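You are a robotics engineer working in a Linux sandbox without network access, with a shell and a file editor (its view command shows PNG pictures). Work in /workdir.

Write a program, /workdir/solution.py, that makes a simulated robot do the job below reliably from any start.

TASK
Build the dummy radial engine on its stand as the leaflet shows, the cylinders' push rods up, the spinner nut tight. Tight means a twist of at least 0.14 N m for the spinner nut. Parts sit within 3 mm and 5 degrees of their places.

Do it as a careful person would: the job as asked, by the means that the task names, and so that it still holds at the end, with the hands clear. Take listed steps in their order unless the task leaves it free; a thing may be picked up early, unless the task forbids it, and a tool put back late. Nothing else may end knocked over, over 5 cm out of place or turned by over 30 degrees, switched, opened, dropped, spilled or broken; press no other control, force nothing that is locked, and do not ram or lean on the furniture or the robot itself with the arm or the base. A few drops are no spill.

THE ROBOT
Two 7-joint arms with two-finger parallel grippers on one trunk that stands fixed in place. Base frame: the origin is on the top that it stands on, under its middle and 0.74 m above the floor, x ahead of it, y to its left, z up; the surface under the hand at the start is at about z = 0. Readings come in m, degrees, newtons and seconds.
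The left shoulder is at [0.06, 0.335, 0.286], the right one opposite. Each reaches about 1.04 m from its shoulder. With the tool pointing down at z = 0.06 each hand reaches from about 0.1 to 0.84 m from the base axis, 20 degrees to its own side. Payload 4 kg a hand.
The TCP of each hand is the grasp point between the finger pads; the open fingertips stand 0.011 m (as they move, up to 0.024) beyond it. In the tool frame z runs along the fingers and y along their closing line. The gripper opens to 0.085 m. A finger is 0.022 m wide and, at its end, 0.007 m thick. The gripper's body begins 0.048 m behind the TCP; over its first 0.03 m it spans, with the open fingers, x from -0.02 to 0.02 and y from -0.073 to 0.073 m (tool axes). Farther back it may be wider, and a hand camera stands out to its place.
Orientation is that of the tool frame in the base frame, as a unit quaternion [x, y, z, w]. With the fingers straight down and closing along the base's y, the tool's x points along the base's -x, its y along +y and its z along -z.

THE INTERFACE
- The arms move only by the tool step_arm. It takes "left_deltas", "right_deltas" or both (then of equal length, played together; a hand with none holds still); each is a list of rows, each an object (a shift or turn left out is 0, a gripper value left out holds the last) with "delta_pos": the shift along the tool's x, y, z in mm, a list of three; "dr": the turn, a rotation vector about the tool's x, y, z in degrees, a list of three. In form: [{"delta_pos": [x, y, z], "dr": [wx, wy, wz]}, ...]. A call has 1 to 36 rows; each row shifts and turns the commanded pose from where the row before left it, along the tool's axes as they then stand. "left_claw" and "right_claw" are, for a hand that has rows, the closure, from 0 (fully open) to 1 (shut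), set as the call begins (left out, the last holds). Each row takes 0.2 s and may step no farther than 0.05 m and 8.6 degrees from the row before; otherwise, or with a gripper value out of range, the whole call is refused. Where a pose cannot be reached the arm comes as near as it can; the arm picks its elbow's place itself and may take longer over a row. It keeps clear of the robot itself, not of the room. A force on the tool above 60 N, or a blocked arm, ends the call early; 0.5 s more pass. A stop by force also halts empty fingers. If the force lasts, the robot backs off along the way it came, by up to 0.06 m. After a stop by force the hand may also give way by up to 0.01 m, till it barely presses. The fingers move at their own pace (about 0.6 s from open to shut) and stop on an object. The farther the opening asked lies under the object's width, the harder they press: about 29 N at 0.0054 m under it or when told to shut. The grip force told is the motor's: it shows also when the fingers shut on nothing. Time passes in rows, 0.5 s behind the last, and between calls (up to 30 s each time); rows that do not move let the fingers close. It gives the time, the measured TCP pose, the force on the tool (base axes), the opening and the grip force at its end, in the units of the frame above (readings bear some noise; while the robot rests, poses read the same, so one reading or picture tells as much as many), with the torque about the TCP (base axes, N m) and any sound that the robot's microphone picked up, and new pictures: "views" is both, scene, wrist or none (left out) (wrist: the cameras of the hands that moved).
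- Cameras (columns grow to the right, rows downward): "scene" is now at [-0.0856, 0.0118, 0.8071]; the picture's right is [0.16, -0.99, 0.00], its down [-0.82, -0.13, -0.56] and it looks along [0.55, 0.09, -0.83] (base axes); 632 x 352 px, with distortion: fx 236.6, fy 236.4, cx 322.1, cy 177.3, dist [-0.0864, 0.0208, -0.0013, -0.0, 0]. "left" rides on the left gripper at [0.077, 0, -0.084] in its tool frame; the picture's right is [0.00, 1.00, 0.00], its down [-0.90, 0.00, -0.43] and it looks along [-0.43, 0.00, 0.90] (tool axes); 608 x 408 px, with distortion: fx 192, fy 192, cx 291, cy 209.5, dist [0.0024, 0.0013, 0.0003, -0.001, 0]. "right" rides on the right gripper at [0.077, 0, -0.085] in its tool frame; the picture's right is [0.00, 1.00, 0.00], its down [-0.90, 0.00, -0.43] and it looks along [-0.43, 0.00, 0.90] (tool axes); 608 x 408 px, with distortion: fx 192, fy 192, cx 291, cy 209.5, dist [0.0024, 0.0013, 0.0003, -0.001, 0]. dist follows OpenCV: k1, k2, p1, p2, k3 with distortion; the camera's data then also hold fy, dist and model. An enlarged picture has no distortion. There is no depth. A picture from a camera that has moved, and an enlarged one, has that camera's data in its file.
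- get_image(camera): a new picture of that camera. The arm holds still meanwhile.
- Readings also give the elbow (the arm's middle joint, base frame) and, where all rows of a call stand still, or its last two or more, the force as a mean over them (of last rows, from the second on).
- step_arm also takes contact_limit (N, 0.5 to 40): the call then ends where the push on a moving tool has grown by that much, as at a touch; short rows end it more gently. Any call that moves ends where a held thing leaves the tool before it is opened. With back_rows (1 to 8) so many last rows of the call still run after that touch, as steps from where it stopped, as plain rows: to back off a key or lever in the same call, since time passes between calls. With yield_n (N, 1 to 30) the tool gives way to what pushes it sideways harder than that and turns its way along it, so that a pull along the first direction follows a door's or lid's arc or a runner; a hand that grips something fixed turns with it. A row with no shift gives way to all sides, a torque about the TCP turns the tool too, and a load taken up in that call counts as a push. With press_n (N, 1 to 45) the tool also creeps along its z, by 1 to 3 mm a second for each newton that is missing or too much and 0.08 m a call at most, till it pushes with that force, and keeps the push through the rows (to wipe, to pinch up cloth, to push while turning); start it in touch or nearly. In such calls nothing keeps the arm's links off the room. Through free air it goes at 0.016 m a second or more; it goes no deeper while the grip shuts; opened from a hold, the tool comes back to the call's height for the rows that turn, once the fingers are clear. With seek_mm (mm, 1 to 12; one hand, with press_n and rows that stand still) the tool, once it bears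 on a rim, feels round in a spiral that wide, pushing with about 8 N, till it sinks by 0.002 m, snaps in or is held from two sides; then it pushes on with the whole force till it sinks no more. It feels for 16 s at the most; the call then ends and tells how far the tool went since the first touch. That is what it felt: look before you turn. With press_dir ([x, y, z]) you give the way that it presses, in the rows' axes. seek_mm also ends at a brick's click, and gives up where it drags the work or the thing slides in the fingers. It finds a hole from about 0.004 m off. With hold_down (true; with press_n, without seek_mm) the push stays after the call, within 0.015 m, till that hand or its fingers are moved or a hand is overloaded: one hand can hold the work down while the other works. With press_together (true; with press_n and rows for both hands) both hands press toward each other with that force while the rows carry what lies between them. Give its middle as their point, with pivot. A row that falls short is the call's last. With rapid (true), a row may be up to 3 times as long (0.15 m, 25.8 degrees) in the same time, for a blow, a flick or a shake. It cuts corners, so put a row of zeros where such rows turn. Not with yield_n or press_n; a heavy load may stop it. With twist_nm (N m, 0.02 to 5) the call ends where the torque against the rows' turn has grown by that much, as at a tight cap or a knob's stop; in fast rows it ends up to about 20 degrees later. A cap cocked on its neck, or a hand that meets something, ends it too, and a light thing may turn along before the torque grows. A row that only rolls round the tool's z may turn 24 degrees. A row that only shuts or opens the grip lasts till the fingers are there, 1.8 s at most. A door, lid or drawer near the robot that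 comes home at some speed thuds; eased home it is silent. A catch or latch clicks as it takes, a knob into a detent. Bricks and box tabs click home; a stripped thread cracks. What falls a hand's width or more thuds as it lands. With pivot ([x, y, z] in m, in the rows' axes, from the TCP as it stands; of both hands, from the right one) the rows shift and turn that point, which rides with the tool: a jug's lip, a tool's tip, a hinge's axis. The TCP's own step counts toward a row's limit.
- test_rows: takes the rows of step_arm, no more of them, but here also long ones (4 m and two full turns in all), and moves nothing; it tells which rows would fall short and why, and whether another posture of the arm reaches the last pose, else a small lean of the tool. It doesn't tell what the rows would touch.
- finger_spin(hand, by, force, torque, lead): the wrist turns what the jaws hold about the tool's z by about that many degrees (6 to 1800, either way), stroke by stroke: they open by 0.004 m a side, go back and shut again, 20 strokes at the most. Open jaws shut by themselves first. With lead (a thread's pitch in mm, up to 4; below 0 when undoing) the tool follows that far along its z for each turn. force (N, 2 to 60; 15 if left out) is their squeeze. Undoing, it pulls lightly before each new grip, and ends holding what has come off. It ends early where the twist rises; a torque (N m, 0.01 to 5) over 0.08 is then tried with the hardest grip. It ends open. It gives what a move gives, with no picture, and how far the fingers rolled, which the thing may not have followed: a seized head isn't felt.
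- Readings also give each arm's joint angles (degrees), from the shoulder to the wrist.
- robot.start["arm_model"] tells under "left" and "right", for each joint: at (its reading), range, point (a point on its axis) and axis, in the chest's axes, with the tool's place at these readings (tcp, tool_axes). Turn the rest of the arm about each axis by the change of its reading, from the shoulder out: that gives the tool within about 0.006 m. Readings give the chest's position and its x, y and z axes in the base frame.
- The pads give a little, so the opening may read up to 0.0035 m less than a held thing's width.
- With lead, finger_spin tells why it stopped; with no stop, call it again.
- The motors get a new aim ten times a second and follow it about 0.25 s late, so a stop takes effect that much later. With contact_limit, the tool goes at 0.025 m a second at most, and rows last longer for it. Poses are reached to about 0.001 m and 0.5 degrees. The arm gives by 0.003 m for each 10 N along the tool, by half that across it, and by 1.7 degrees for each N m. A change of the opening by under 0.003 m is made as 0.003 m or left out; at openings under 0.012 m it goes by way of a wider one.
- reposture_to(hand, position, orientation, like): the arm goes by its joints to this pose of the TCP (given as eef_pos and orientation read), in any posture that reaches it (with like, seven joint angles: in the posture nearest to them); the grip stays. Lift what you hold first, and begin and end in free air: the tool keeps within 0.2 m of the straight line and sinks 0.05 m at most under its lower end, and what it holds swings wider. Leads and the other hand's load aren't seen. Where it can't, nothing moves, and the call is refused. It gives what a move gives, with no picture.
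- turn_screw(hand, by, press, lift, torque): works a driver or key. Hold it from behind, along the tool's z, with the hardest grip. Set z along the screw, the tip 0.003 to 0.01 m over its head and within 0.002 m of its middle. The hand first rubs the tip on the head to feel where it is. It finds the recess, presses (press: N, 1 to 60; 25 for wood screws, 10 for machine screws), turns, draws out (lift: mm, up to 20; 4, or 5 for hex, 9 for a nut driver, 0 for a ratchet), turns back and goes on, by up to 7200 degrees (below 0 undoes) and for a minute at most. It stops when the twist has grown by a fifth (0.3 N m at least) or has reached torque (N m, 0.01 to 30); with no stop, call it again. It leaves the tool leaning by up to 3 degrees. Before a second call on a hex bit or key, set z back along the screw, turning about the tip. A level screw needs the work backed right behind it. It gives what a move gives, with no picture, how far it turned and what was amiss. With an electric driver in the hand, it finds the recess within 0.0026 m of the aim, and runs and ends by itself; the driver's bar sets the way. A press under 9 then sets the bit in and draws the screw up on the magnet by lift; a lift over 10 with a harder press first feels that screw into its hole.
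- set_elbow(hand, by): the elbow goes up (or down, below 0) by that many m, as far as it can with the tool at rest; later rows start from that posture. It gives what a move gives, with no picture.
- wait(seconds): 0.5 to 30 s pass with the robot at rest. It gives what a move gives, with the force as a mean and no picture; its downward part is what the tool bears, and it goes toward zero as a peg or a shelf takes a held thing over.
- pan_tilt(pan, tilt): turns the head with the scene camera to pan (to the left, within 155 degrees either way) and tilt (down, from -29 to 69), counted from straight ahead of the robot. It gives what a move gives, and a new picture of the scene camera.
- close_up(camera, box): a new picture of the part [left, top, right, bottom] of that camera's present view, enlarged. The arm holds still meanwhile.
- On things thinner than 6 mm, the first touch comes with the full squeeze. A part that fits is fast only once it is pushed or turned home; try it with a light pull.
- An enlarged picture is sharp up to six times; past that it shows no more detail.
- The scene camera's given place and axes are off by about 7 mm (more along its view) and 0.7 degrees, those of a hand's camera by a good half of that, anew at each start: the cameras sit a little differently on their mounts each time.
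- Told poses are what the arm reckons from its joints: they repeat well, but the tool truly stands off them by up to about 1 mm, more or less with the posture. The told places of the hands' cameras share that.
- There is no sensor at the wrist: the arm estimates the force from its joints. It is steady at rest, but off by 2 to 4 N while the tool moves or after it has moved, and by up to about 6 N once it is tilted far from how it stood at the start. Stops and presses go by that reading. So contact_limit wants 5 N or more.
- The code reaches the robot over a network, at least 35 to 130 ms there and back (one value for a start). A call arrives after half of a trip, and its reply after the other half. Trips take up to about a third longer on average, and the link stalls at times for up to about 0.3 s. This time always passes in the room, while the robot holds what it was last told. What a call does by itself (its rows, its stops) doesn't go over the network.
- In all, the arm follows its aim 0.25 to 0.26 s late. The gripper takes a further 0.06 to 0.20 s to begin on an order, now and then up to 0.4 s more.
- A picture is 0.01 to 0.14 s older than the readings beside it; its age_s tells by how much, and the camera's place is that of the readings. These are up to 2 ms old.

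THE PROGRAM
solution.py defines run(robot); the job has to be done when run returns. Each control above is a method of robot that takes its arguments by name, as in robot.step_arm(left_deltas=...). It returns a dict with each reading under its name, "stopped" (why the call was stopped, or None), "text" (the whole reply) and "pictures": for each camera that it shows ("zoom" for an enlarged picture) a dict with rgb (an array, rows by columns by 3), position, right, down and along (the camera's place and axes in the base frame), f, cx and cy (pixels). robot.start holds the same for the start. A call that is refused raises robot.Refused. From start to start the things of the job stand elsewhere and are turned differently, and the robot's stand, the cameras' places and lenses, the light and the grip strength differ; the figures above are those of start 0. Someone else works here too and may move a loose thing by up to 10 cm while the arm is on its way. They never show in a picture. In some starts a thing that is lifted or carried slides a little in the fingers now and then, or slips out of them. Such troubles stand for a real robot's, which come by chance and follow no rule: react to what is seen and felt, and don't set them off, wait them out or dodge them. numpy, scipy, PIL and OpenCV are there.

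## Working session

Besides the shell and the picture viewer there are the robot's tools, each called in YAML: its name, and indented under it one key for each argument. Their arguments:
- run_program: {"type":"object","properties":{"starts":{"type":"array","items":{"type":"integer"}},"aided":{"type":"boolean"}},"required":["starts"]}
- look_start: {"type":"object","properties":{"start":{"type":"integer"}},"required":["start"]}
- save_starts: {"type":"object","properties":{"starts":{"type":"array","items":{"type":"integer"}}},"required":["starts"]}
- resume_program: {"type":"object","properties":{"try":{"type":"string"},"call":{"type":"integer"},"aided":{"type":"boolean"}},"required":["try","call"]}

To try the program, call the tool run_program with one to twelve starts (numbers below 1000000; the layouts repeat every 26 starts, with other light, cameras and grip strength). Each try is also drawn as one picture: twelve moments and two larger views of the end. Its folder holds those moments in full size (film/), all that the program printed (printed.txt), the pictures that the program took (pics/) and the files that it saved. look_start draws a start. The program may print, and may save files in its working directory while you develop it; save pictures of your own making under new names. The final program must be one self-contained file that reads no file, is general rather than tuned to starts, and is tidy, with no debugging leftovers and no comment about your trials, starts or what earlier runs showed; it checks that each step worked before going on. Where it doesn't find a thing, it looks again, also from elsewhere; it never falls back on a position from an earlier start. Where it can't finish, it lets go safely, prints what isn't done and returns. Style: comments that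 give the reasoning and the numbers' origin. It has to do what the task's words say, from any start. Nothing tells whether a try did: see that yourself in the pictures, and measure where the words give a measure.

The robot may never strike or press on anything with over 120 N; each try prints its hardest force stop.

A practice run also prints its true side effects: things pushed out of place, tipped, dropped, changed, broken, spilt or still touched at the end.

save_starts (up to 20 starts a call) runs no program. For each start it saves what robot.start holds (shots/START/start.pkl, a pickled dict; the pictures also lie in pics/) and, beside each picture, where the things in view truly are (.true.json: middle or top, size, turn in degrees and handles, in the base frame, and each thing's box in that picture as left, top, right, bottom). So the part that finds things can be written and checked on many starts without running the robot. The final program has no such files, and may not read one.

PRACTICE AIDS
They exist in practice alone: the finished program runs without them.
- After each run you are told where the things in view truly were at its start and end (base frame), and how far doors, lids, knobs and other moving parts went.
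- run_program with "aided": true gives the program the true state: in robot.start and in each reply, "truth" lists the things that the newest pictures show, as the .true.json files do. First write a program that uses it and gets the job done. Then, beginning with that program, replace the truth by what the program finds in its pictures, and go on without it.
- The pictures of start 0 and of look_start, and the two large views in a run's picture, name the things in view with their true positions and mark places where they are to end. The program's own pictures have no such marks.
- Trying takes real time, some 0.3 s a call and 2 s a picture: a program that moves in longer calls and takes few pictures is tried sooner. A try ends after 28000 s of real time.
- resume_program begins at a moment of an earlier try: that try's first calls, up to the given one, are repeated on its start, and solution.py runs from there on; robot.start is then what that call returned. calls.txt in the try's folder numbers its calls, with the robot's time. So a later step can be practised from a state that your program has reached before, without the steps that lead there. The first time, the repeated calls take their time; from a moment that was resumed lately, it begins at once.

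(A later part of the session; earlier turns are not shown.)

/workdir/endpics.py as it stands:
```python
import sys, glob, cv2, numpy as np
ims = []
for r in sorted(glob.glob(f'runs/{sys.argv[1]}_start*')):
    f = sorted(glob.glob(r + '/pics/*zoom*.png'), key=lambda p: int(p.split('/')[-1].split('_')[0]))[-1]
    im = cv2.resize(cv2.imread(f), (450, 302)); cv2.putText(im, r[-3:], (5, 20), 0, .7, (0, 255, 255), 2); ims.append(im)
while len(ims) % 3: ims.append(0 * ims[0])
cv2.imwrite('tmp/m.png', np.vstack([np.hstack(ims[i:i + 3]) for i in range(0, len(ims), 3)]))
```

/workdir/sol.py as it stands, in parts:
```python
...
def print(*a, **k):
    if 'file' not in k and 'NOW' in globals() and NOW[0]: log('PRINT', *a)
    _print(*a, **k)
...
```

View /workdir/tmp/m.png

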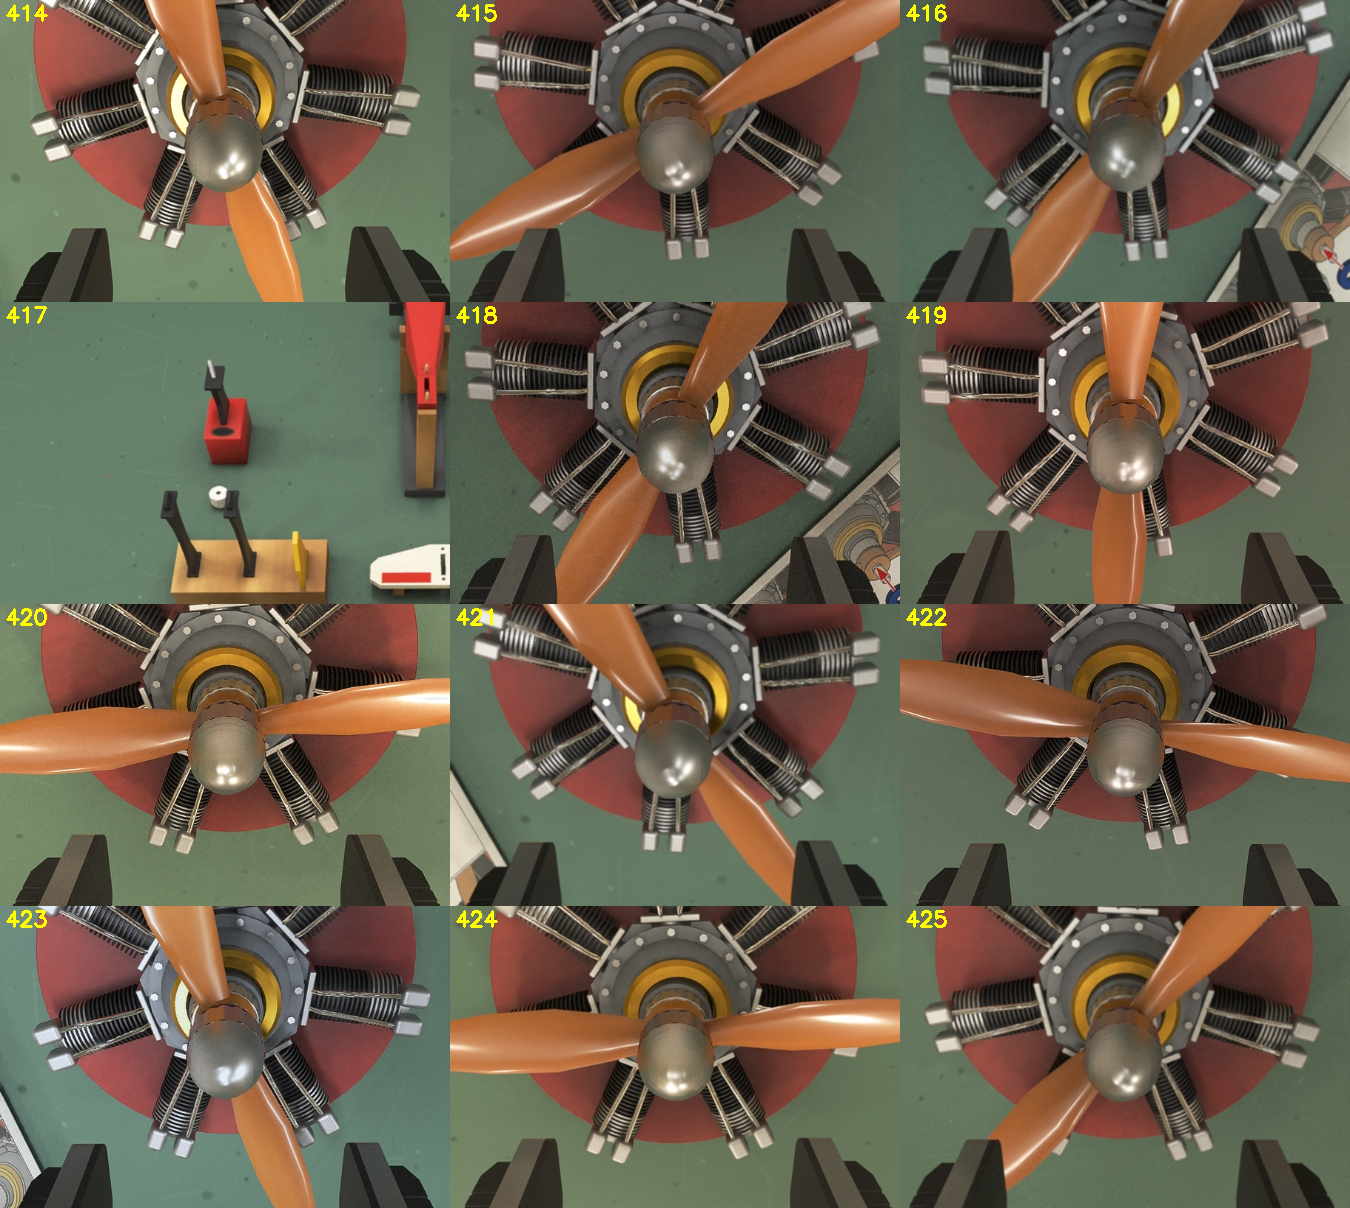

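run_program:
  starts: [426,427,428,429,430,431,432,433,434,435,436,437]

```text
start 426: the program ran to its end; ended at 877 s after 398 calls; force stops 0; side effects: none; picture: runs/058_start426/film.png
truly, at the start (base frame, m): finned cylinder middle [0.63, 0.158, 0.015], turned 10.0 degrees; finned cylinder middle [0.758, 0.019, 0.015], turned -14.0 degrees; finned cylinder middle [0.763, 0.174, 0.015], turned 60.0 degrees; finned cylinder middle [0.805, 0.284, 0.015], turned 9.0 degrees; finned cylinder middle [0.551, 0.3, 0.015], turned -20.0 degrees; finned cylinder middle [0.551, 0.198, 0.015], turned -108.0 degrees; finned cylinder middle [0.522, 0.087, 0.015], turned -70.0 degrees; crankcase cover middle [0.14, 0.156, 0.015], turned 76.0 degrees; ignition ring middle [0.016, 0.169, 0.005], turned 77.0 degrees; drive hub middle [0.477, 0.325, 0.006], turned -57.0 degrees; wooden propeller middle [0.331, 0.305, 0.006], turned -17.0 degrees; propeller washer middle [0.158, 0.275, 0.016], turned -154.0 degrees; spinner nut middle [0.291, 0.052, 0.013], turned 60.0 degrees; leaflet middle [0.477, -0.123, 0.133], turned -171.0 degrees; washer peg middle [0.158, 0.275, 0.011], turned -154.0 degrees
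truly, at the end (base frame, m): finned cylinder middle [0.457, 0.17, 0.059], turned 13.0 degrees; finned cylinder middle [0.343, 0.17, 0.059], turned 167.0 degrees; finned cylinder middle [0.375, 0.21, 0.059], turned 116.0 degrees; finned cylinder middle [0.425, 0.21, 0.059], turned 64.0 degrees; finned cylinder middle [0.446, 0.121, 0.059], turned -38.0 degrees; finned cylinder middle [0.4, 0.099, 0.059], turned -90.0 degrees; finned cylinder middle [0.354, 0.121, 0.059], turned -142.0 degrees; crankcase cover middle [0.4, 0.157, 0.083], turned 76.0 degrees; ignition ring middle [0.4, 0.157, 0.087], turned 86.0 degrees; drive hub middle [0.4, 0.157, 0.104], turned -69.0 degrees; wooden propeller middle [0.4, 0.157, 0.116], turned 1.0 degrees; propeller washer middle [0.4, 0.157, 0.124], turned -147.0 degrees; spinner nut middle [0.4, 0.157, 0.143], turned 105.0 degrees
The engine is built and its nut is tight.

start 427: the program ran to its end; ended at 895 s after 407 calls; force stops 0; side effects: none; picture: runs/058_start427/film.png
truly, at the start (base frame, m): finned cylinder middle [0.45, 0.328, 0.015], turned -22.0 degrees; finned cylinder middle [0.603, 0.202, 0.015], turned -168.0 degrees; finned cylinder middle [0.596, 0.294, 0.015], turned -111.0 degrees; finned cylinder middle [0.575, 0.385, 0.015], turned -106.0 degrees; finned cylinder middle [0.697, 0.289, 0.015], turned 104.0 degrees; finned cylinder middle [0.808, 0.129, 0.015], turned -54.0 degrees; finned cylinder middle [0.594, 0.127, 0.015], turned 61.0 degrees; crankcase cover middle [0.214, 0.182, 0.015], turned 103.0 degrees; ignition ring middle [0.28, 0.281, 0.005], turned 22.0 degrees; drive hub middle [0.217, 0.104, 0.006], turned 180.0 degrees; wooden propeller middle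 [0.348, 0.304, 0.006], turned 87.0 degrees; propeller washer middle [0.165, 0.352, 0.016], turned 166.0 degrees; spinner nut middle [0.443, 0.393, 0.013], turned -152.0 degrees; leaflet middle [0.48, -0.088, 0.133], turned -166.0 degrees
truly, at the end (base frame, m): finned cylinder middle [0.496, 0.171, 0.059], turned -38.0 degrees; finned cylinder middle [0.394, 0.22, 0.059], turned 167.0 degrees; finned cylinder middle [0.45, 0.148, 0.059], turned -90.0 degrees; finned cylinder middle [0.405, 0.171, 0.059], turned -141.0 degrees; finned cylinder middle [0.425, 0.26, 0.059], turned 116.0 degrees; finned cylinder middle [0.507, 0.22, 0.059], turned 13.0 degrees; finned cylinder middle [0.476, 0.26, 0.059], turned 64.0 degrees; crankcase cover middle [0.45, 0.207, 0.083], turned 102.0 degrees; ignition ring middle [0.45, 0.207, 0.087], turned 21.0 degrees; drive hub middle [0.45, 0.207, 0.104], turned 180.0 degrees; wooden propeller middle [0.45, 0.207, 0.116], turned -1.0 degrees; propeller washer middle [0.45, 0.207, 0.124], turned 106.0 degrees; spinner nut middle [0.45, 0.207, 0.143], turned -42.0 degrees
The engine is built and its nut is tight.

start 428: the program ran to its end; ended at 972 s after 459 calls; force stops 0; side effects: none; picture: runs/058_start428/film.png
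truly, at the start (base frame, m): finned cylinder middle [0.263, -0.409, 0.015], turned 163.0 degrees; finned cylinder middle [0.154, -0.384, 0.015], turned 172.0 degrees; finned cylinder middle [0.316, -0.319, 0.015], turned 94.0 degrees; finned cylinder middle [0.19, -0.132, 0.015], turned 2.0 degrees; finned cylinder middle [0.16, -0.239, 0.015], turned -41.0 degrees; finned cylinder middle [0.32, -0.119, 0.015], turned 55.0 degrees; finned cylinder middle [0.245, -0.315, 0.015], turned 48.0 degrees; crankcase cover middle [0.835, -0.28, 0.015], turned -49.0 degrees; ignition ring middle [0.635, -0.253, 0.005], turned 25.0 degrees; drive hub middle [0.434, -0.088, 0.006], turned 73.0 degrees; wooden propeller middle [0.519, -0.382, 0.006], turned 10.0 degrees; propeller washer middle [0.722, -0.335, 0.016], turned 2.0 degrees; spinner nut middle [0.373, -0.289, 0.013], turned 88.0 degrees; leaflet middle [0.511, 0.076, 0.133], turned -9.0 degrees
truly, at the end (base frame, m): finned cylinder middle [0.393, -0.22, 0.059], turned -167.0 degrees; finned cylinder middle [0.425, -0.259, 0.059], turned -116.0 degrees; finned cylinder middle [0.404, -0.171, 0.059], turned 142.0 degrees; finned cylinder middle [0.507, -0.22, 0.059], turned -13.0 degrees; finned cylinder middle [0.475, -0.26, 0.059], turned -64.0 degrees; finned cylinder middle [0.495, -0.171, 0.059], turned 39.0 degrees; finned cylinder middle [0.45, -0.149, 0.059], turned 90.0 degrees; crankcase cover middle [0.45, -0.207, 0.083], turned -49.0 degrees; ignition ring middle [0.449, -0.207, 0.087], turned 25.0 degrees; drive hub middle [0.45, -0.207, 0.104], turned 67.0 degrees; wooden propeller middle [0.45, -0.207, 0.116], turned 1.0 degrees; propeller washer middle [0.45, -0.207, 0.124], turned -5.0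 degrees; spinner nut middle [0.45, -0.207, 0.143], turned -72.0 degrees
The engine is built and its nut is tight.

start 429: the program ran to its end; ended at 1038 s after 513 calls; force stops 0; side effects: none; picture: runs/058_start429/film.png
truly, at the start (base frame, m): finned cylinder middle [0.39, -0.32, 0.015], turned -7.0 degrees; finned cylinder middle [0.193, -0.113, 0.015], turned -163.0 degrees; finned cylinder middle [0.158, -0.362, 0.015], turned -120.0 degrees; finned cylinder middle [0.042, -0.185, 0.015], turned -73.0 degrees; finned cylinder middle [0.338, -0.394, 0.015], turned -170.0 degrees; finned cylinder middle [0.323, -0.223, 0.015], turned 78.0 degrees; finned cylinder middle [0.124, -0.245, 0.015], turned -116.0 degrees; crankcase cover middle [0.658, -0.161, 0.015], turned -149.0 degrees; ignition ring middle [0.898, -0.38, 0.005], turned -106.0 degrees; drive hub middle [0.246, -0.282, 0.006], turned 111.0 degrees; wooden propeller middle [0.644, -0.392, 0.006], turned -2.0 degrees; propeller washer middle [0.615, -0.322, 0.016], turned -10.0 degrees; spinner nut middle [0.796, -0.121, 0.013], turned 153.0 degrees; leaflet middle [0.533, 0.075, 0.133], turned -18.0 degrees
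truly, at the end (base frame, m): finned cylinder middle [0.507, -0.22, 0.059], turned -13.0 degrees; finned cylinder middle [0.393, -0.22, 0.059], turned -167.0 degrees; finned cylinder middle [0.496, -0.171, 0.059], turned 39.0 degrees; finned cylinder middle [0.475, -0.259, 0.059], turned -65.0 degrees; finned cylinder middle [0.404, -0.17, 0.059], turned 142.0 degrees; finned cylinder middle [0.45, -0.149, 0.059], turned 90.0 degrees; finned cylinder middle [0.424, -0.26, 0.059], turned -116.0 degrees; crankcase cover middle [0.45, -0.207, 0.083], turned -149.0 degrees; ignition ring middle [0.451, -0.208, 0.087], turned -107.0 degrees; drive hub middle [0.45, -0.207, 0.104], turned 111.0 degrees; wooden propeller middle [0.45, -0.207, 0.116], turned 1.0 degrees; propeller washer middle [0.45, -0.207, 0.124], turned -6.0 degrees; spinner nut middle [0.45, -0.207, 0.143], turned 104.0 degrees
The engine is built and its nut is tight.

start 430: the program ran to its end; ended at 999 s after 410 calls; force stops 0; side effects: none; picture: runs/058_start430/film.png
truly, at the start (base frame, m): finned cylinder middle [0.665, 0.181, 0.015], turned 166.0 degrees; finned cylinder middle [0.681, 0.358, 0.015], turned 24.0 degrees; finned cylinder middle [0.548, 0.221, 0.015], turned 133.0 degrees; finned cylinder middle [0.48, 0.306, 0.015], turned 81.0 degrees; finned cylinder middle [0.573, 0.115, 0.015], turned -122.0 degrees; finned cylinder middle [0.716, -0.078, 0.015], turned 130.0 degrees; finned cylinder middle [0.793, 0.287, 0.015], turned 101.0 degrees; crankcase cover middle [0.043, 0.179, 0.015], turned -172.0 degrees; ignition ring middle [0.19, 0.216, 0.005], turned 103.0 degrees; drive hub middle [0.547, 0.32, 0.006], turned 126.0 degrees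; wooden propeller middle [0.332, 0.333, 0.006], turned -12.0 degrees; propeller washer middle [0.151, 0.138, 0.016], turned 159.0 degrees; spinner nut middle [0.289, 0.156, 0.013], turned -66.0 degrees; leaflet middle [0.389, -0.122, 0.133], turned 174.0 degrees; washer peg middle [0.151, 0.138, 0.011], turned 159.0 degrees
truly, at the end (base frame, m): finned cylinder middle [0.343, 0.17, 0.059], turned 167.0 degrees; finned cylinder middle [0.457, 0.17, 0.059], turned 13.0 degrees; finned cylinder middle [0.375, 0.21, 0.059], turned 115.0 degrees; finned cylinder middle [0.425, 0.21, 0.059], turned 64.0 degrees; finned cylinder middle [0.354, 0.121, 0.059], turned -142.0 degrees; finned cylinder middle [0.4, 0.099, 0.059], turned -90.0 degrees; finned cylinder middle [0.446, 0.121, 0.059], turned -39.0 degrees; crankcase cover middle [0.4, 0.157, 0.083], turned -173.0 degrees; ignition ring middle [0.4, 0.157, 0.087], turned 103.0 degrees; drive hub middle [0.4, 0.157, 0.104], turned 127.0 degrees; wooden propeller middle [0.4, 0.157, 0.116], turned 0.0 degrees; propeller washer middle [0.4, 0.157, 0.124], turned 155.0 degrees; spinner nut middle [0.4, 0.157, 0.143], turned 77.0 degrees
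The engine is built and its nut is tight.

start 431: the program ran to its end; ended at 832 s after 381 calls; force stops 0; side effects: none; picture: runs/058_start431/film.png
truly, at the start (base frame, m): finned cylinder middle [0.597, 0.201, 0.015], turned -112.0 degrees; finned cylinder middle [0.64, 0.13, 0.015], turned 11.0 degrees; finned cylinder middle [0.46, 0.395, 0.015], turned 161.0 degrees; finned cylinder middle [0.616, 0.414, 0.015], turned -156.0 degrees; finned cylinder middle [0.814, 0.287, 0.015], turned 68.0 degrees; finned cylinder middle [0.742, 0.212, 0.015], turned -120.0 degrees; finned cylinder middle [0.658, 0.321, 0.015], turned -91.0 degrees; crankcase cover middle [0.131, 0.14, 0.015], turned 32.0 degrees; ignition ring middle [0.265, 0.074, 0.005], turned -60.0 degrees; drive hub middle [0.285, 0.263, 0.006], turned -87.0 degrees; wooden propeller middle [0.494, 0.305, 0.006], turned 1.0 degrees; propeller washer middle [0.327, 0.338, 0.016], turned -144.0 degrees; spinner nut middle [0.183, 0.392, 0.013], turned 92.0 degrees; leaflet middle [0.548, -0.025, 0.133], turned -179.0 degrees; washer peg middle [0.327, 0.338, 0.011], turned -144.0 degrees
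truly, at the end (base frame, m): finned cylinder middle [0.496, 0.171, 0.059], turned -38.0 degrees; finned cylinder middle [0.507, 0.22, 0.059], turned 13.0 degrees; finned cylinder middle [0.425, 0.259, 0.059], turned 116.0 degrees; finned cylinder middle [0.393, 0.22, 0.059], turned 167.0 degrees; finned cylinder middle [0.475, 0.26, 0.059], turned 65.0 degrees; finned cylinder middle [0.405, 0.171, 0.059], turned -141.0 degrees; finned cylinder middle [0.45, 0.149, 0.059], turned -90.0 degrees; crankcase cover middle [0.45, 0.207, 0.083], turned 32.0 degrees; ignition ring middle [0.45, 0.208, 0.087], turned -60.0 degrees; drive hub middle [0.45, 0.207, 0.104], turned -86.0 degrees; wooden propeller middle [0.45, 0.207, 0.116], turned 1.0 degrees; propeller washer middle [0.45, 0.207, 0.124], turned -140.0 degrees; spinner nut middle [0.45, 0.207, 0.143], turned 125.0 degrees
The engine is built and its nut is tight.

start 432: the program ran to its end; ended at 1148 s after 479 calls; force stops 0; side effects: none; picture: runs/058_start432/film.png
truly, at the start (base frame, m): finned cylinder middle [0.686, 0.154, 0.015], turned 74.0 degrees; finned cylinder middle [0.573, 0.264, 0.015], turned -14.0 degrees; finned cylinder middle [0.521, 0.057, 0.015], turned 21.0 degrees; finned cylinder middle [0.76, 0.115, 0.015], turned -76.0 degrees; finned cylinder middle [0.609, 0.06, 0.015], turned 167.0 degrees; finned cylinder middle [0.915, 0.3, 0.015], turned 26.0 degrees; finned cylinder middle [0.757, 0.234, 0.015], turned 83.0 degrees; crankcase cover middle [0.218, 0.082, 0.015], turned 159.0 degrees; ignition ring middle [0.329, 0.048, 0.005], turned 32.0 degrees; drive hub middle [0.056, 0.235, 0.006], turned 139.0 degrees; wooden propeller middle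 [0.495, 0.334, 0.006], turned -12.0 degrees; propeller washer middle [0.207, 0.318, 0.016], turned 176.0 degrees; spinner nut middle [0.3, 0.182, 0.013], turned -88.0 degrees; leaflet middle [0.525, -0.128, 0.133], turned 175.0 degrees; washer peg middle [0.207, 0.318, 0.011], turned 176.0 degrees
truly, at the end (base frame, m): finned cylinder middle [0.476, 0.21, 0.059], turned 64.0 degrees; finned cylinder middle [0.496, 0.121, 0.059], turned -39.0 degrees; finned cylinder middle [0.507, 0.17, 0.059], turned 13.0 degrees; finned cylinder middle [0.45, 0.099, 0.059], turned -90.0 degrees; finned cylinder middle [0.393, 0.17, 0.059], turned 167.0 degrees; finned cylinder middle [0.405, 0.121, 0.059], turned -141.0 degrees; finned cylinder middle [0.425, 0.21, 0.059], turned 116.0 degrees; crankcase cover middle [0.45, 0.157, 0.083], turned 161.0 degrees; ignition ring middle [0.449, 0.157, 0.087], turned 30.0 degrees; drive hub middle [0.45, 0.157, 0.104], turned 126.0 degrees; wooden propeller middle [0.45, 0.157, 0.116], turned 0.0 degrees; propeller washer middle [0.45, 0.157, 0.124], turned 179.0 degrees; spinner nut middle [0.45, 0.157, 0.143], turned -142.0 degrees
Setback: the spinner nut slipped out.
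The engine is built and its nut is tight.

start 433: the program ran to its end; ended at 875 s after 412 calls; force stops 0; side effects: none; picture: runs/058_start433/film.png
truly, at the start (base frame, m): finned cylinder middle [0.495, -0.312, 0.015], turned 92.0 degrees; finned cylinder middle [0.312, -0.256, 0.015], turned -56.0 degrees; finned cylinder middle [0.179, -0.3, 0.015], turned -131.0 degrees; finned cylinder middle [0.112, -0.061, 0.015], turned -143.0 degrees; finned cylinder middle [0.177, -0.367, 0.015], turned 7.0 degrees; finned cylinder middle [0.14, -0.14, 0.015], turned -92.0 degrees; finned cylinder middle [0.248, -0.165, 0.015], turned 105.0 degrees; crankcase cover middle [0.756, -0.411, 0.015], turned -33.0 degrees; ignition ring middle [0.634, -0.247, 0.005], turned -2.0 degrees; drive hub middle [0.529, -0.091, 0.006], turned 128.0 degrees; wooden propeller middle [0.495, -0.401, 0.006], turned 8.0 degrees; propeller washer middle [0.75, -0.273, 0.016], turned -9.0 degrees; spinner nut middle [0.789, -0.148, 0.013], turned -101.0 degrees; leaflet middle [0.421, 0.059, 0.133], turned 5.0 degrees
truly, at the end (base frame, m): finned cylinder middle [0.45, -0.149, 0.059], turned 90.0 degrees; finned cylinder middle [0.475, -0.26, 0.059], turned -65.0 degrees; finned cylinder middle [0.506, -0.22, 0.059], turned -13.0 degrees; finned cylinder middle [0.393, -0.22, 0.059], turned -167.0 degrees; finned cylinder middle [0.495, -0.171, 0.059], turned 38.0 degrees; finned cylinder middle [0.425, -0.26, 0.059], turned -115.0 degrees; finned cylinder middle [0.404, -0.171, 0.059], turned 142.0 degrees; crankcase cover middle [0.45, -0.207, 0.083], turned -33.0 degrees; ignition ring middle [0.449, -0.207, 0.087], turned -1.0 degrees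; drive hub middle [0.45, -0.207, 0.104], turned 128.0 degrees; wooden propeller middle [0.45, -0.208, 0.116], turned 1.0 degrees; propeller washer middle [0.45, -0.207, 0.124], turned -15.0 degrees; spinner nut middle [0.45, -0.207, 0.143], turned 119.0 degrees
The engine is built and its nut is tight.

start 434: the program ran to its end; ended at 951 s after 445 calls; force stops 0; side effects: none; picture: runs/058_start434/film.png
truly, at the start (base frame, m): finned cylinder middle [0.486, 0.425, 0.015], turned 31.0 degrees; finned cylinder middle [0.759, 0.134, 0.015], turned 166.0 degrees; finned cylinder middle [0.697, 0.25, 0.015], turned 143.0 degrees; finned cylinder middle [0.649, 0.171, 0.015], turned -158.0 degrees; finned cylinder middle [0.702, 0.372, 0.015], turned -131.0 degrees; finned cylinder middle [0.849, 0.288, 0.015], turned -71.0 degrees; finned cylinder middle [0.787, 0.277, 0.015], turned -71.0 degrees; crankcase cover middle [0.302, 0.188, 0.015], turned 136.0 degrees; ignition ring middle [0.23, 0.04, 0.005], turned -1.0 degrees; drive hub middle [0.569, 0.2, 0.006], turned 162.0 degrees; wooden propeller middle [0.464, 0.323, 0.006], turned -15.0 degrees; propeller washer middle [0.277, 0.357, 0.016], turned -158.0 degrees; spinner nut middle [0.21, 0.399, 0.013], turned -11.0 degrees; leaflet middle [0.501, -0.074, 0.133], turned -173.0 degrees; washer peg middle [0.277, 0.357, 0.011], turned -158.0 degrees
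truly, at the end (base frame, m): finned cylinder middle [0.507, 0.22, 0.059], turned 13.0 degrees; finned cylinder middle [0.425, 0.259, 0.059], turned 116.0 degrees; finned cylinder middle [0.393, 0.22, 0.059], turned 167.0 degrees; finned cylinder middle [0.45, 0.148, 0.059], turned -90.0 degrees; finned cylinder middle [0.404, 0.17, 0.059], turned -142.0 degrees; finned cylinder middle [0.475, 0.259, 0.059], turned 64.0 degrees; finned cylinder middle [0.495, 0.171, 0.059], turned -39.0 degrees; crankcase cover middle [0.45, 0.207, 0.083], turned 136.0 degrees; ignition ring middle [0.45, 0.207, 0.087], turned -2.0 degrees; drive hub middle [0.45, 0.207, 0.104], turned 144.0 degrees; wooden propeller middle [0.45, 0.207, 0.116], turned 1.0 degrees; propeller washer middle [0.45, 0.207, 0.124], turned -160.0 degrees; spinner nut middle [0.45, 0.207, 0.143], turned 119.0 degrees
Setback: the fingers missed the cylinder.
Setback: the cylinder slipped out.
The engine is built and its nut is tight.

start 435: the program ran to its end; ended at 1132 s after 524 calls; force stops 0; side effects: none; picture: runs/058_start435/film.png
truly, at the start (base frame, m): finned cylinder middle [0.355, -0.283, 0.015], turned -17.0 degrees; finned cylinder middle [0.154, -0.265, 0.015], turned -141.0 degrees; finned cylinder middle [0.071, -0.101, 0.015], turned -156.0 degrees; finned cylinder middle [0.24, -0.083, 0.015], turned 162.0 degrees; finned cylinder middle [0.243, -0.162, 0.015], turned 111.0 degrees; finned cylinder middle [0.259, -0.382, 0.015], turned 94.0 degrees; finned cylinder middle [0.15, -0.183, 0.015], turned 106.0 degrees; crankcase cover middle [0.843, -0.33, 0.015], turned -172.0 degrees; ignition ring middle [0.794, -0.096, 0.005], turned -177.0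 degrees; drive hub middle [0.744, -0.363, 0.006], turned 96.0 degrees; wooden propeller middle [0.467, -0.356, 0.006], turned -179.0 degrees; propeller washer middle [0.644, -0.396, 0.016], turned -35.0 degrees; spinner nut middle [0.672, -0.128, 0.013], turned 22.0 degrees; leaflet middle [0.445, 0.084, 0.133], turned 9.0 degrees; washer peg middle [0.644, -0.396, 0.011], turned -35.0 degrees
truly, at the end (base frame, m): finned cylinder middle [0.506, -0.22, 0.059], turned -13.0 degrees; finned cylinder middle [0.425, -0.26, 0.059], turned -116.0 degrees; finned cylinder middle [0.475, -0.26, 0.059], turned -64.0 degrees; finned cylinder middle [0.405, -0.171, 0.059], turned 142.0 degrees; finned cylinder middle [0.45, -0.149, 0.059], turned 90.0 degrees; finned cylinder middle [0.496, -0.171, 0.059], turned 38.0 degrees; finned cylinder middle [0.393, -0.22, 0.059], turned -167.0 degrees; crankcase cover middle [0.45, -0.207, 0.083], turned -172.0 degrees; ignition ring middle [0.45, -0.208, 0.087], turned -178.0 degrees; drive hub middle [0.45, -0.207, 0.104], turned 96.0 degrees; wooden propeller middle [0.45, -0.207, 0.116], turned 179.0 degrees; propeller washer middle [0.45, -0.207, 0.124], turned -33.0 degrees; spinner nut middle [0.45, -0.207, 0.143], turned -132.0 degrees
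Setback: the cylinder slipped out.
Setback: the fingers missed the cylinder.
The engine is built and its nut is tight.

start 436: the program ran to its end; ended at 970 s after 431 calls; force stops 0; side effects: none; picture: runs/058_start436/film.png
truly, at the start (base frame, m): finned cylinder middle [0.21, -0.041, 0.015], turned 153.0 degrees; finned cylinder middle [-0.026, -0.197, 0.015], turned -94.0 degrees; finned cylinder middle [0.255, -0.174, 0.015], turned 91.0 degrees; finned cylinder middle [0.103, -0.166, 0.015], turned -178.0 degrees; finned cylinder middle [0.255, -0.318, 0.015], turned 158.0 degrees; finned cylinder middle [0.367, -0.297, 0.015], turned -30.0 degrees; finned cylinder middle [0.179, -0.247, 0.015], turned 112.0 degrees; crankcase cover middle [0.584, -0.101, 0.015], turned -8.0 degrees; ignition ring middle [0.785, -0.232, 0.005], turned -127.0 degrees; drive hub middle [0.586, -0.176, 0.006], turned 65.0 degrees; wooden propeller middle [0.438, -0.365, 0.006], turned 0.0 degrees; propeller washer middle [0.678, -0.261, 0.016], turned -25.0 degrees; spinner nut middle [0.713, -0.085, 0.013], turned -46.0 degrees; leaflet middle [0.499, 0.109, 0.133], turned -14.0 degrees
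truly, at the end (base frame, m): finned cylinder middle [0.354, -0.12, 0.059], turned 141.0 degrees; finned cylinder middle [0.425, -0.21, 0.059], turned -65.0 degrees; finned cylinder middle [0.4, -0.098, 0.059], turned 90.0 degrees; finned cylinder middle [0.375, -0.209, 0.059], turned -116.0 degrees; finned cylinder middle [0.343, -0.17, 0.059], turned -168.0 degrees; finned cylinder middle [0.457, -0.17, 0.059], turned -14.0 degrees; finned cylinder middle [0.446, -0.12, 0.059], turned 38.0 degrees; crankcase cover middle [0.4, -0.157, 0.083], turned -9.0 degrees; ignition ring middle [0.4, -0.157, 0.087], turned -127.0 degrees; drive hub middle [0.4, -0.157, 0.104], turned 64.0 degrees; wooden propeller middle [0.4, -0.157, 0.116], turned 1.0 degrees; propeller washer middle [0.4, -0.157, 0.124], turned -27.0 degrees; spinner nut middle [0.4, -0.157, 0.143], turned -71.0 degrees
The engine is built and its nut is tight.

start 437: the program ran to its end; ended at 1095 s after 510 calls; force stops 0; side effects: none; picture: runs/058_start437/film.png
truly, at the start (base frame, m): finned cylinder middle [0.64, 0.302, 0.015], turned 53.0 degrees; finned cylinder middle [0.733, 0.102, 0.015], turned 171.0 degrees; finned cylinder middle [0.743, 0.38, 0.015], turned -34.0 degrees; finned cylinder middle [0.849, 0.397, 0.015], turned -114.0 degrees; finned cylinder middle [0.752, 0.279, 0.015], turned -113.0 degrees; finned cylinder middle [0.647, 0.207, 0.015], turned 1.0 degrees; finned cylinder middle [0.563, 0.294, 0.015], turned -139.0 degrees; crankcase cover middle [0.221, 0.18, 0.015], turned 162.0 degrees; ignition ring middle [0.321, 0.372, 0.005], turned -19.0 degrees; drive hub middle [0.112, 0.264, 0.006], turned 74.0 degrees; wooden propeller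 middle [0.479, 0.396, 0.006], turned 156.0 degrees; propeller washer middle [0.172, 0.313, 0.016], turned 171.0 degrees; spinner nut middle [0.19, 0.41, 0.013], turned 90.0 degrees; leaflet middle [0.56, -0.07, 0.133], turned -171.0 degrees
truly, at the end (base frame, m): finned cylinder middle [0.475, 0.259, 0.059], turned 64.0 degrees; finned cylinder middle [0.393, 0.22, 0.059], turned 168.0 degrees; finned cylinder middle [0.496, 0.171, 0.059], turned -38.0 degrees; finned cylinder middle [0.425, 0.26, 0.059], turned 116.0 degrees; finned cylinder middle [0.45, 0.149, 0.059], turned -89.0 degrees; finned cylinder middle [0.507, 0.221, 0.059], turned 14.0 degrees; finned cylinder middle [0.405, 0.171, 0.059], turned -141.0 degrees; crankcase cover middle [0.45, 0.207, 0.083], turned 162.0 degrees; ignition ring middle [0.449, 0.207, 0.087], turned -19.0 degrees; drive hub middle [0.45, 0.207, 0.104], turned 46.0 degrees; wooden propeller middle [0.45, 0.207, 0.116], turned -179.0 degrees; propeller washer middle [0.45, 0.207, 0.124], turned 175.0 degrees; spinner nut middle [0.45, 0.207, 0.143], turned -71.0 degrees
Setback: the cylinder slipped out.
Setback: the cylinder slipped out.
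Setback: the fingers missed the propeller.
Setback: the spinner nut slipped out.
The engine is built and its nut is tight.
```

```bash
cd /workdir && python endpics.py 058
```

```text
(no output)
```

View /workdir/tmp/m.png

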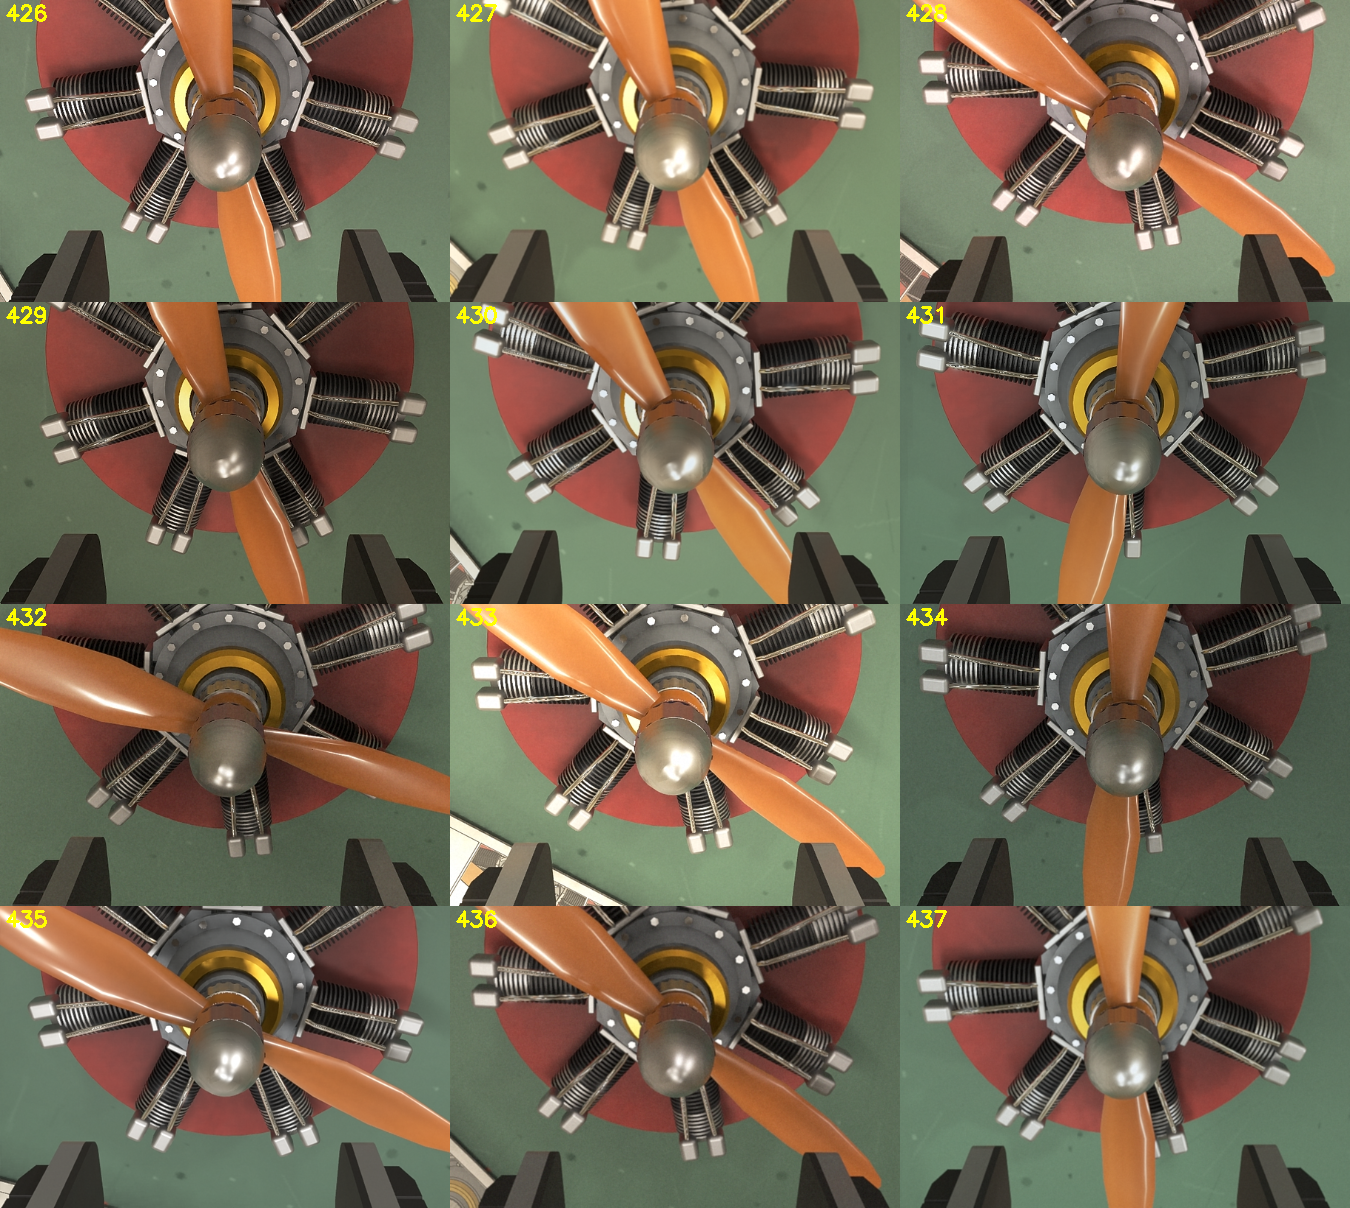

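```bash
cd /workdir && ls runs/058_start437; ls runs/058_start437/film; ls runs/058_start437/pics | tail -12; python -c "
import cv2,glob
for f in sorted(glob.glob('runs/058_start437/film/*'))[-4:]+['runs/058_start437/film.png']:
    im=cv2.imread(f); print(f, None if im is None else im.shape)"
```

```text
calls.txt
film
film.png
pics
printed.txt
solution.py
00_0s.png
01_46s.png
02_85s.png
03_117s.png
04_174s.png
05_243s.png
06_386s.png
07_529s.png
08_688s.png
09_790s.png
10_922s.png
11_1095s.png
523_zoom.json
523_zoom.png
531_zoom.json
531_zoom.png
542_left.json
542_left.png
552_left.json
552_left.png
556_zoom.json
556_zoom.png
558_left.json
558_left.png
runs/058_start437/film/08_688s.png (400, 640, 3)
runs/058_start437/film/09_790s.png (400, 640, 3)
runs/058_start437/film/10_922s.png (400, 640, 3)
runs/058_start437/film/11_1095s.png (400, 640, 3)
runs/058_start437/film.png (1000, 1280, 3)
```

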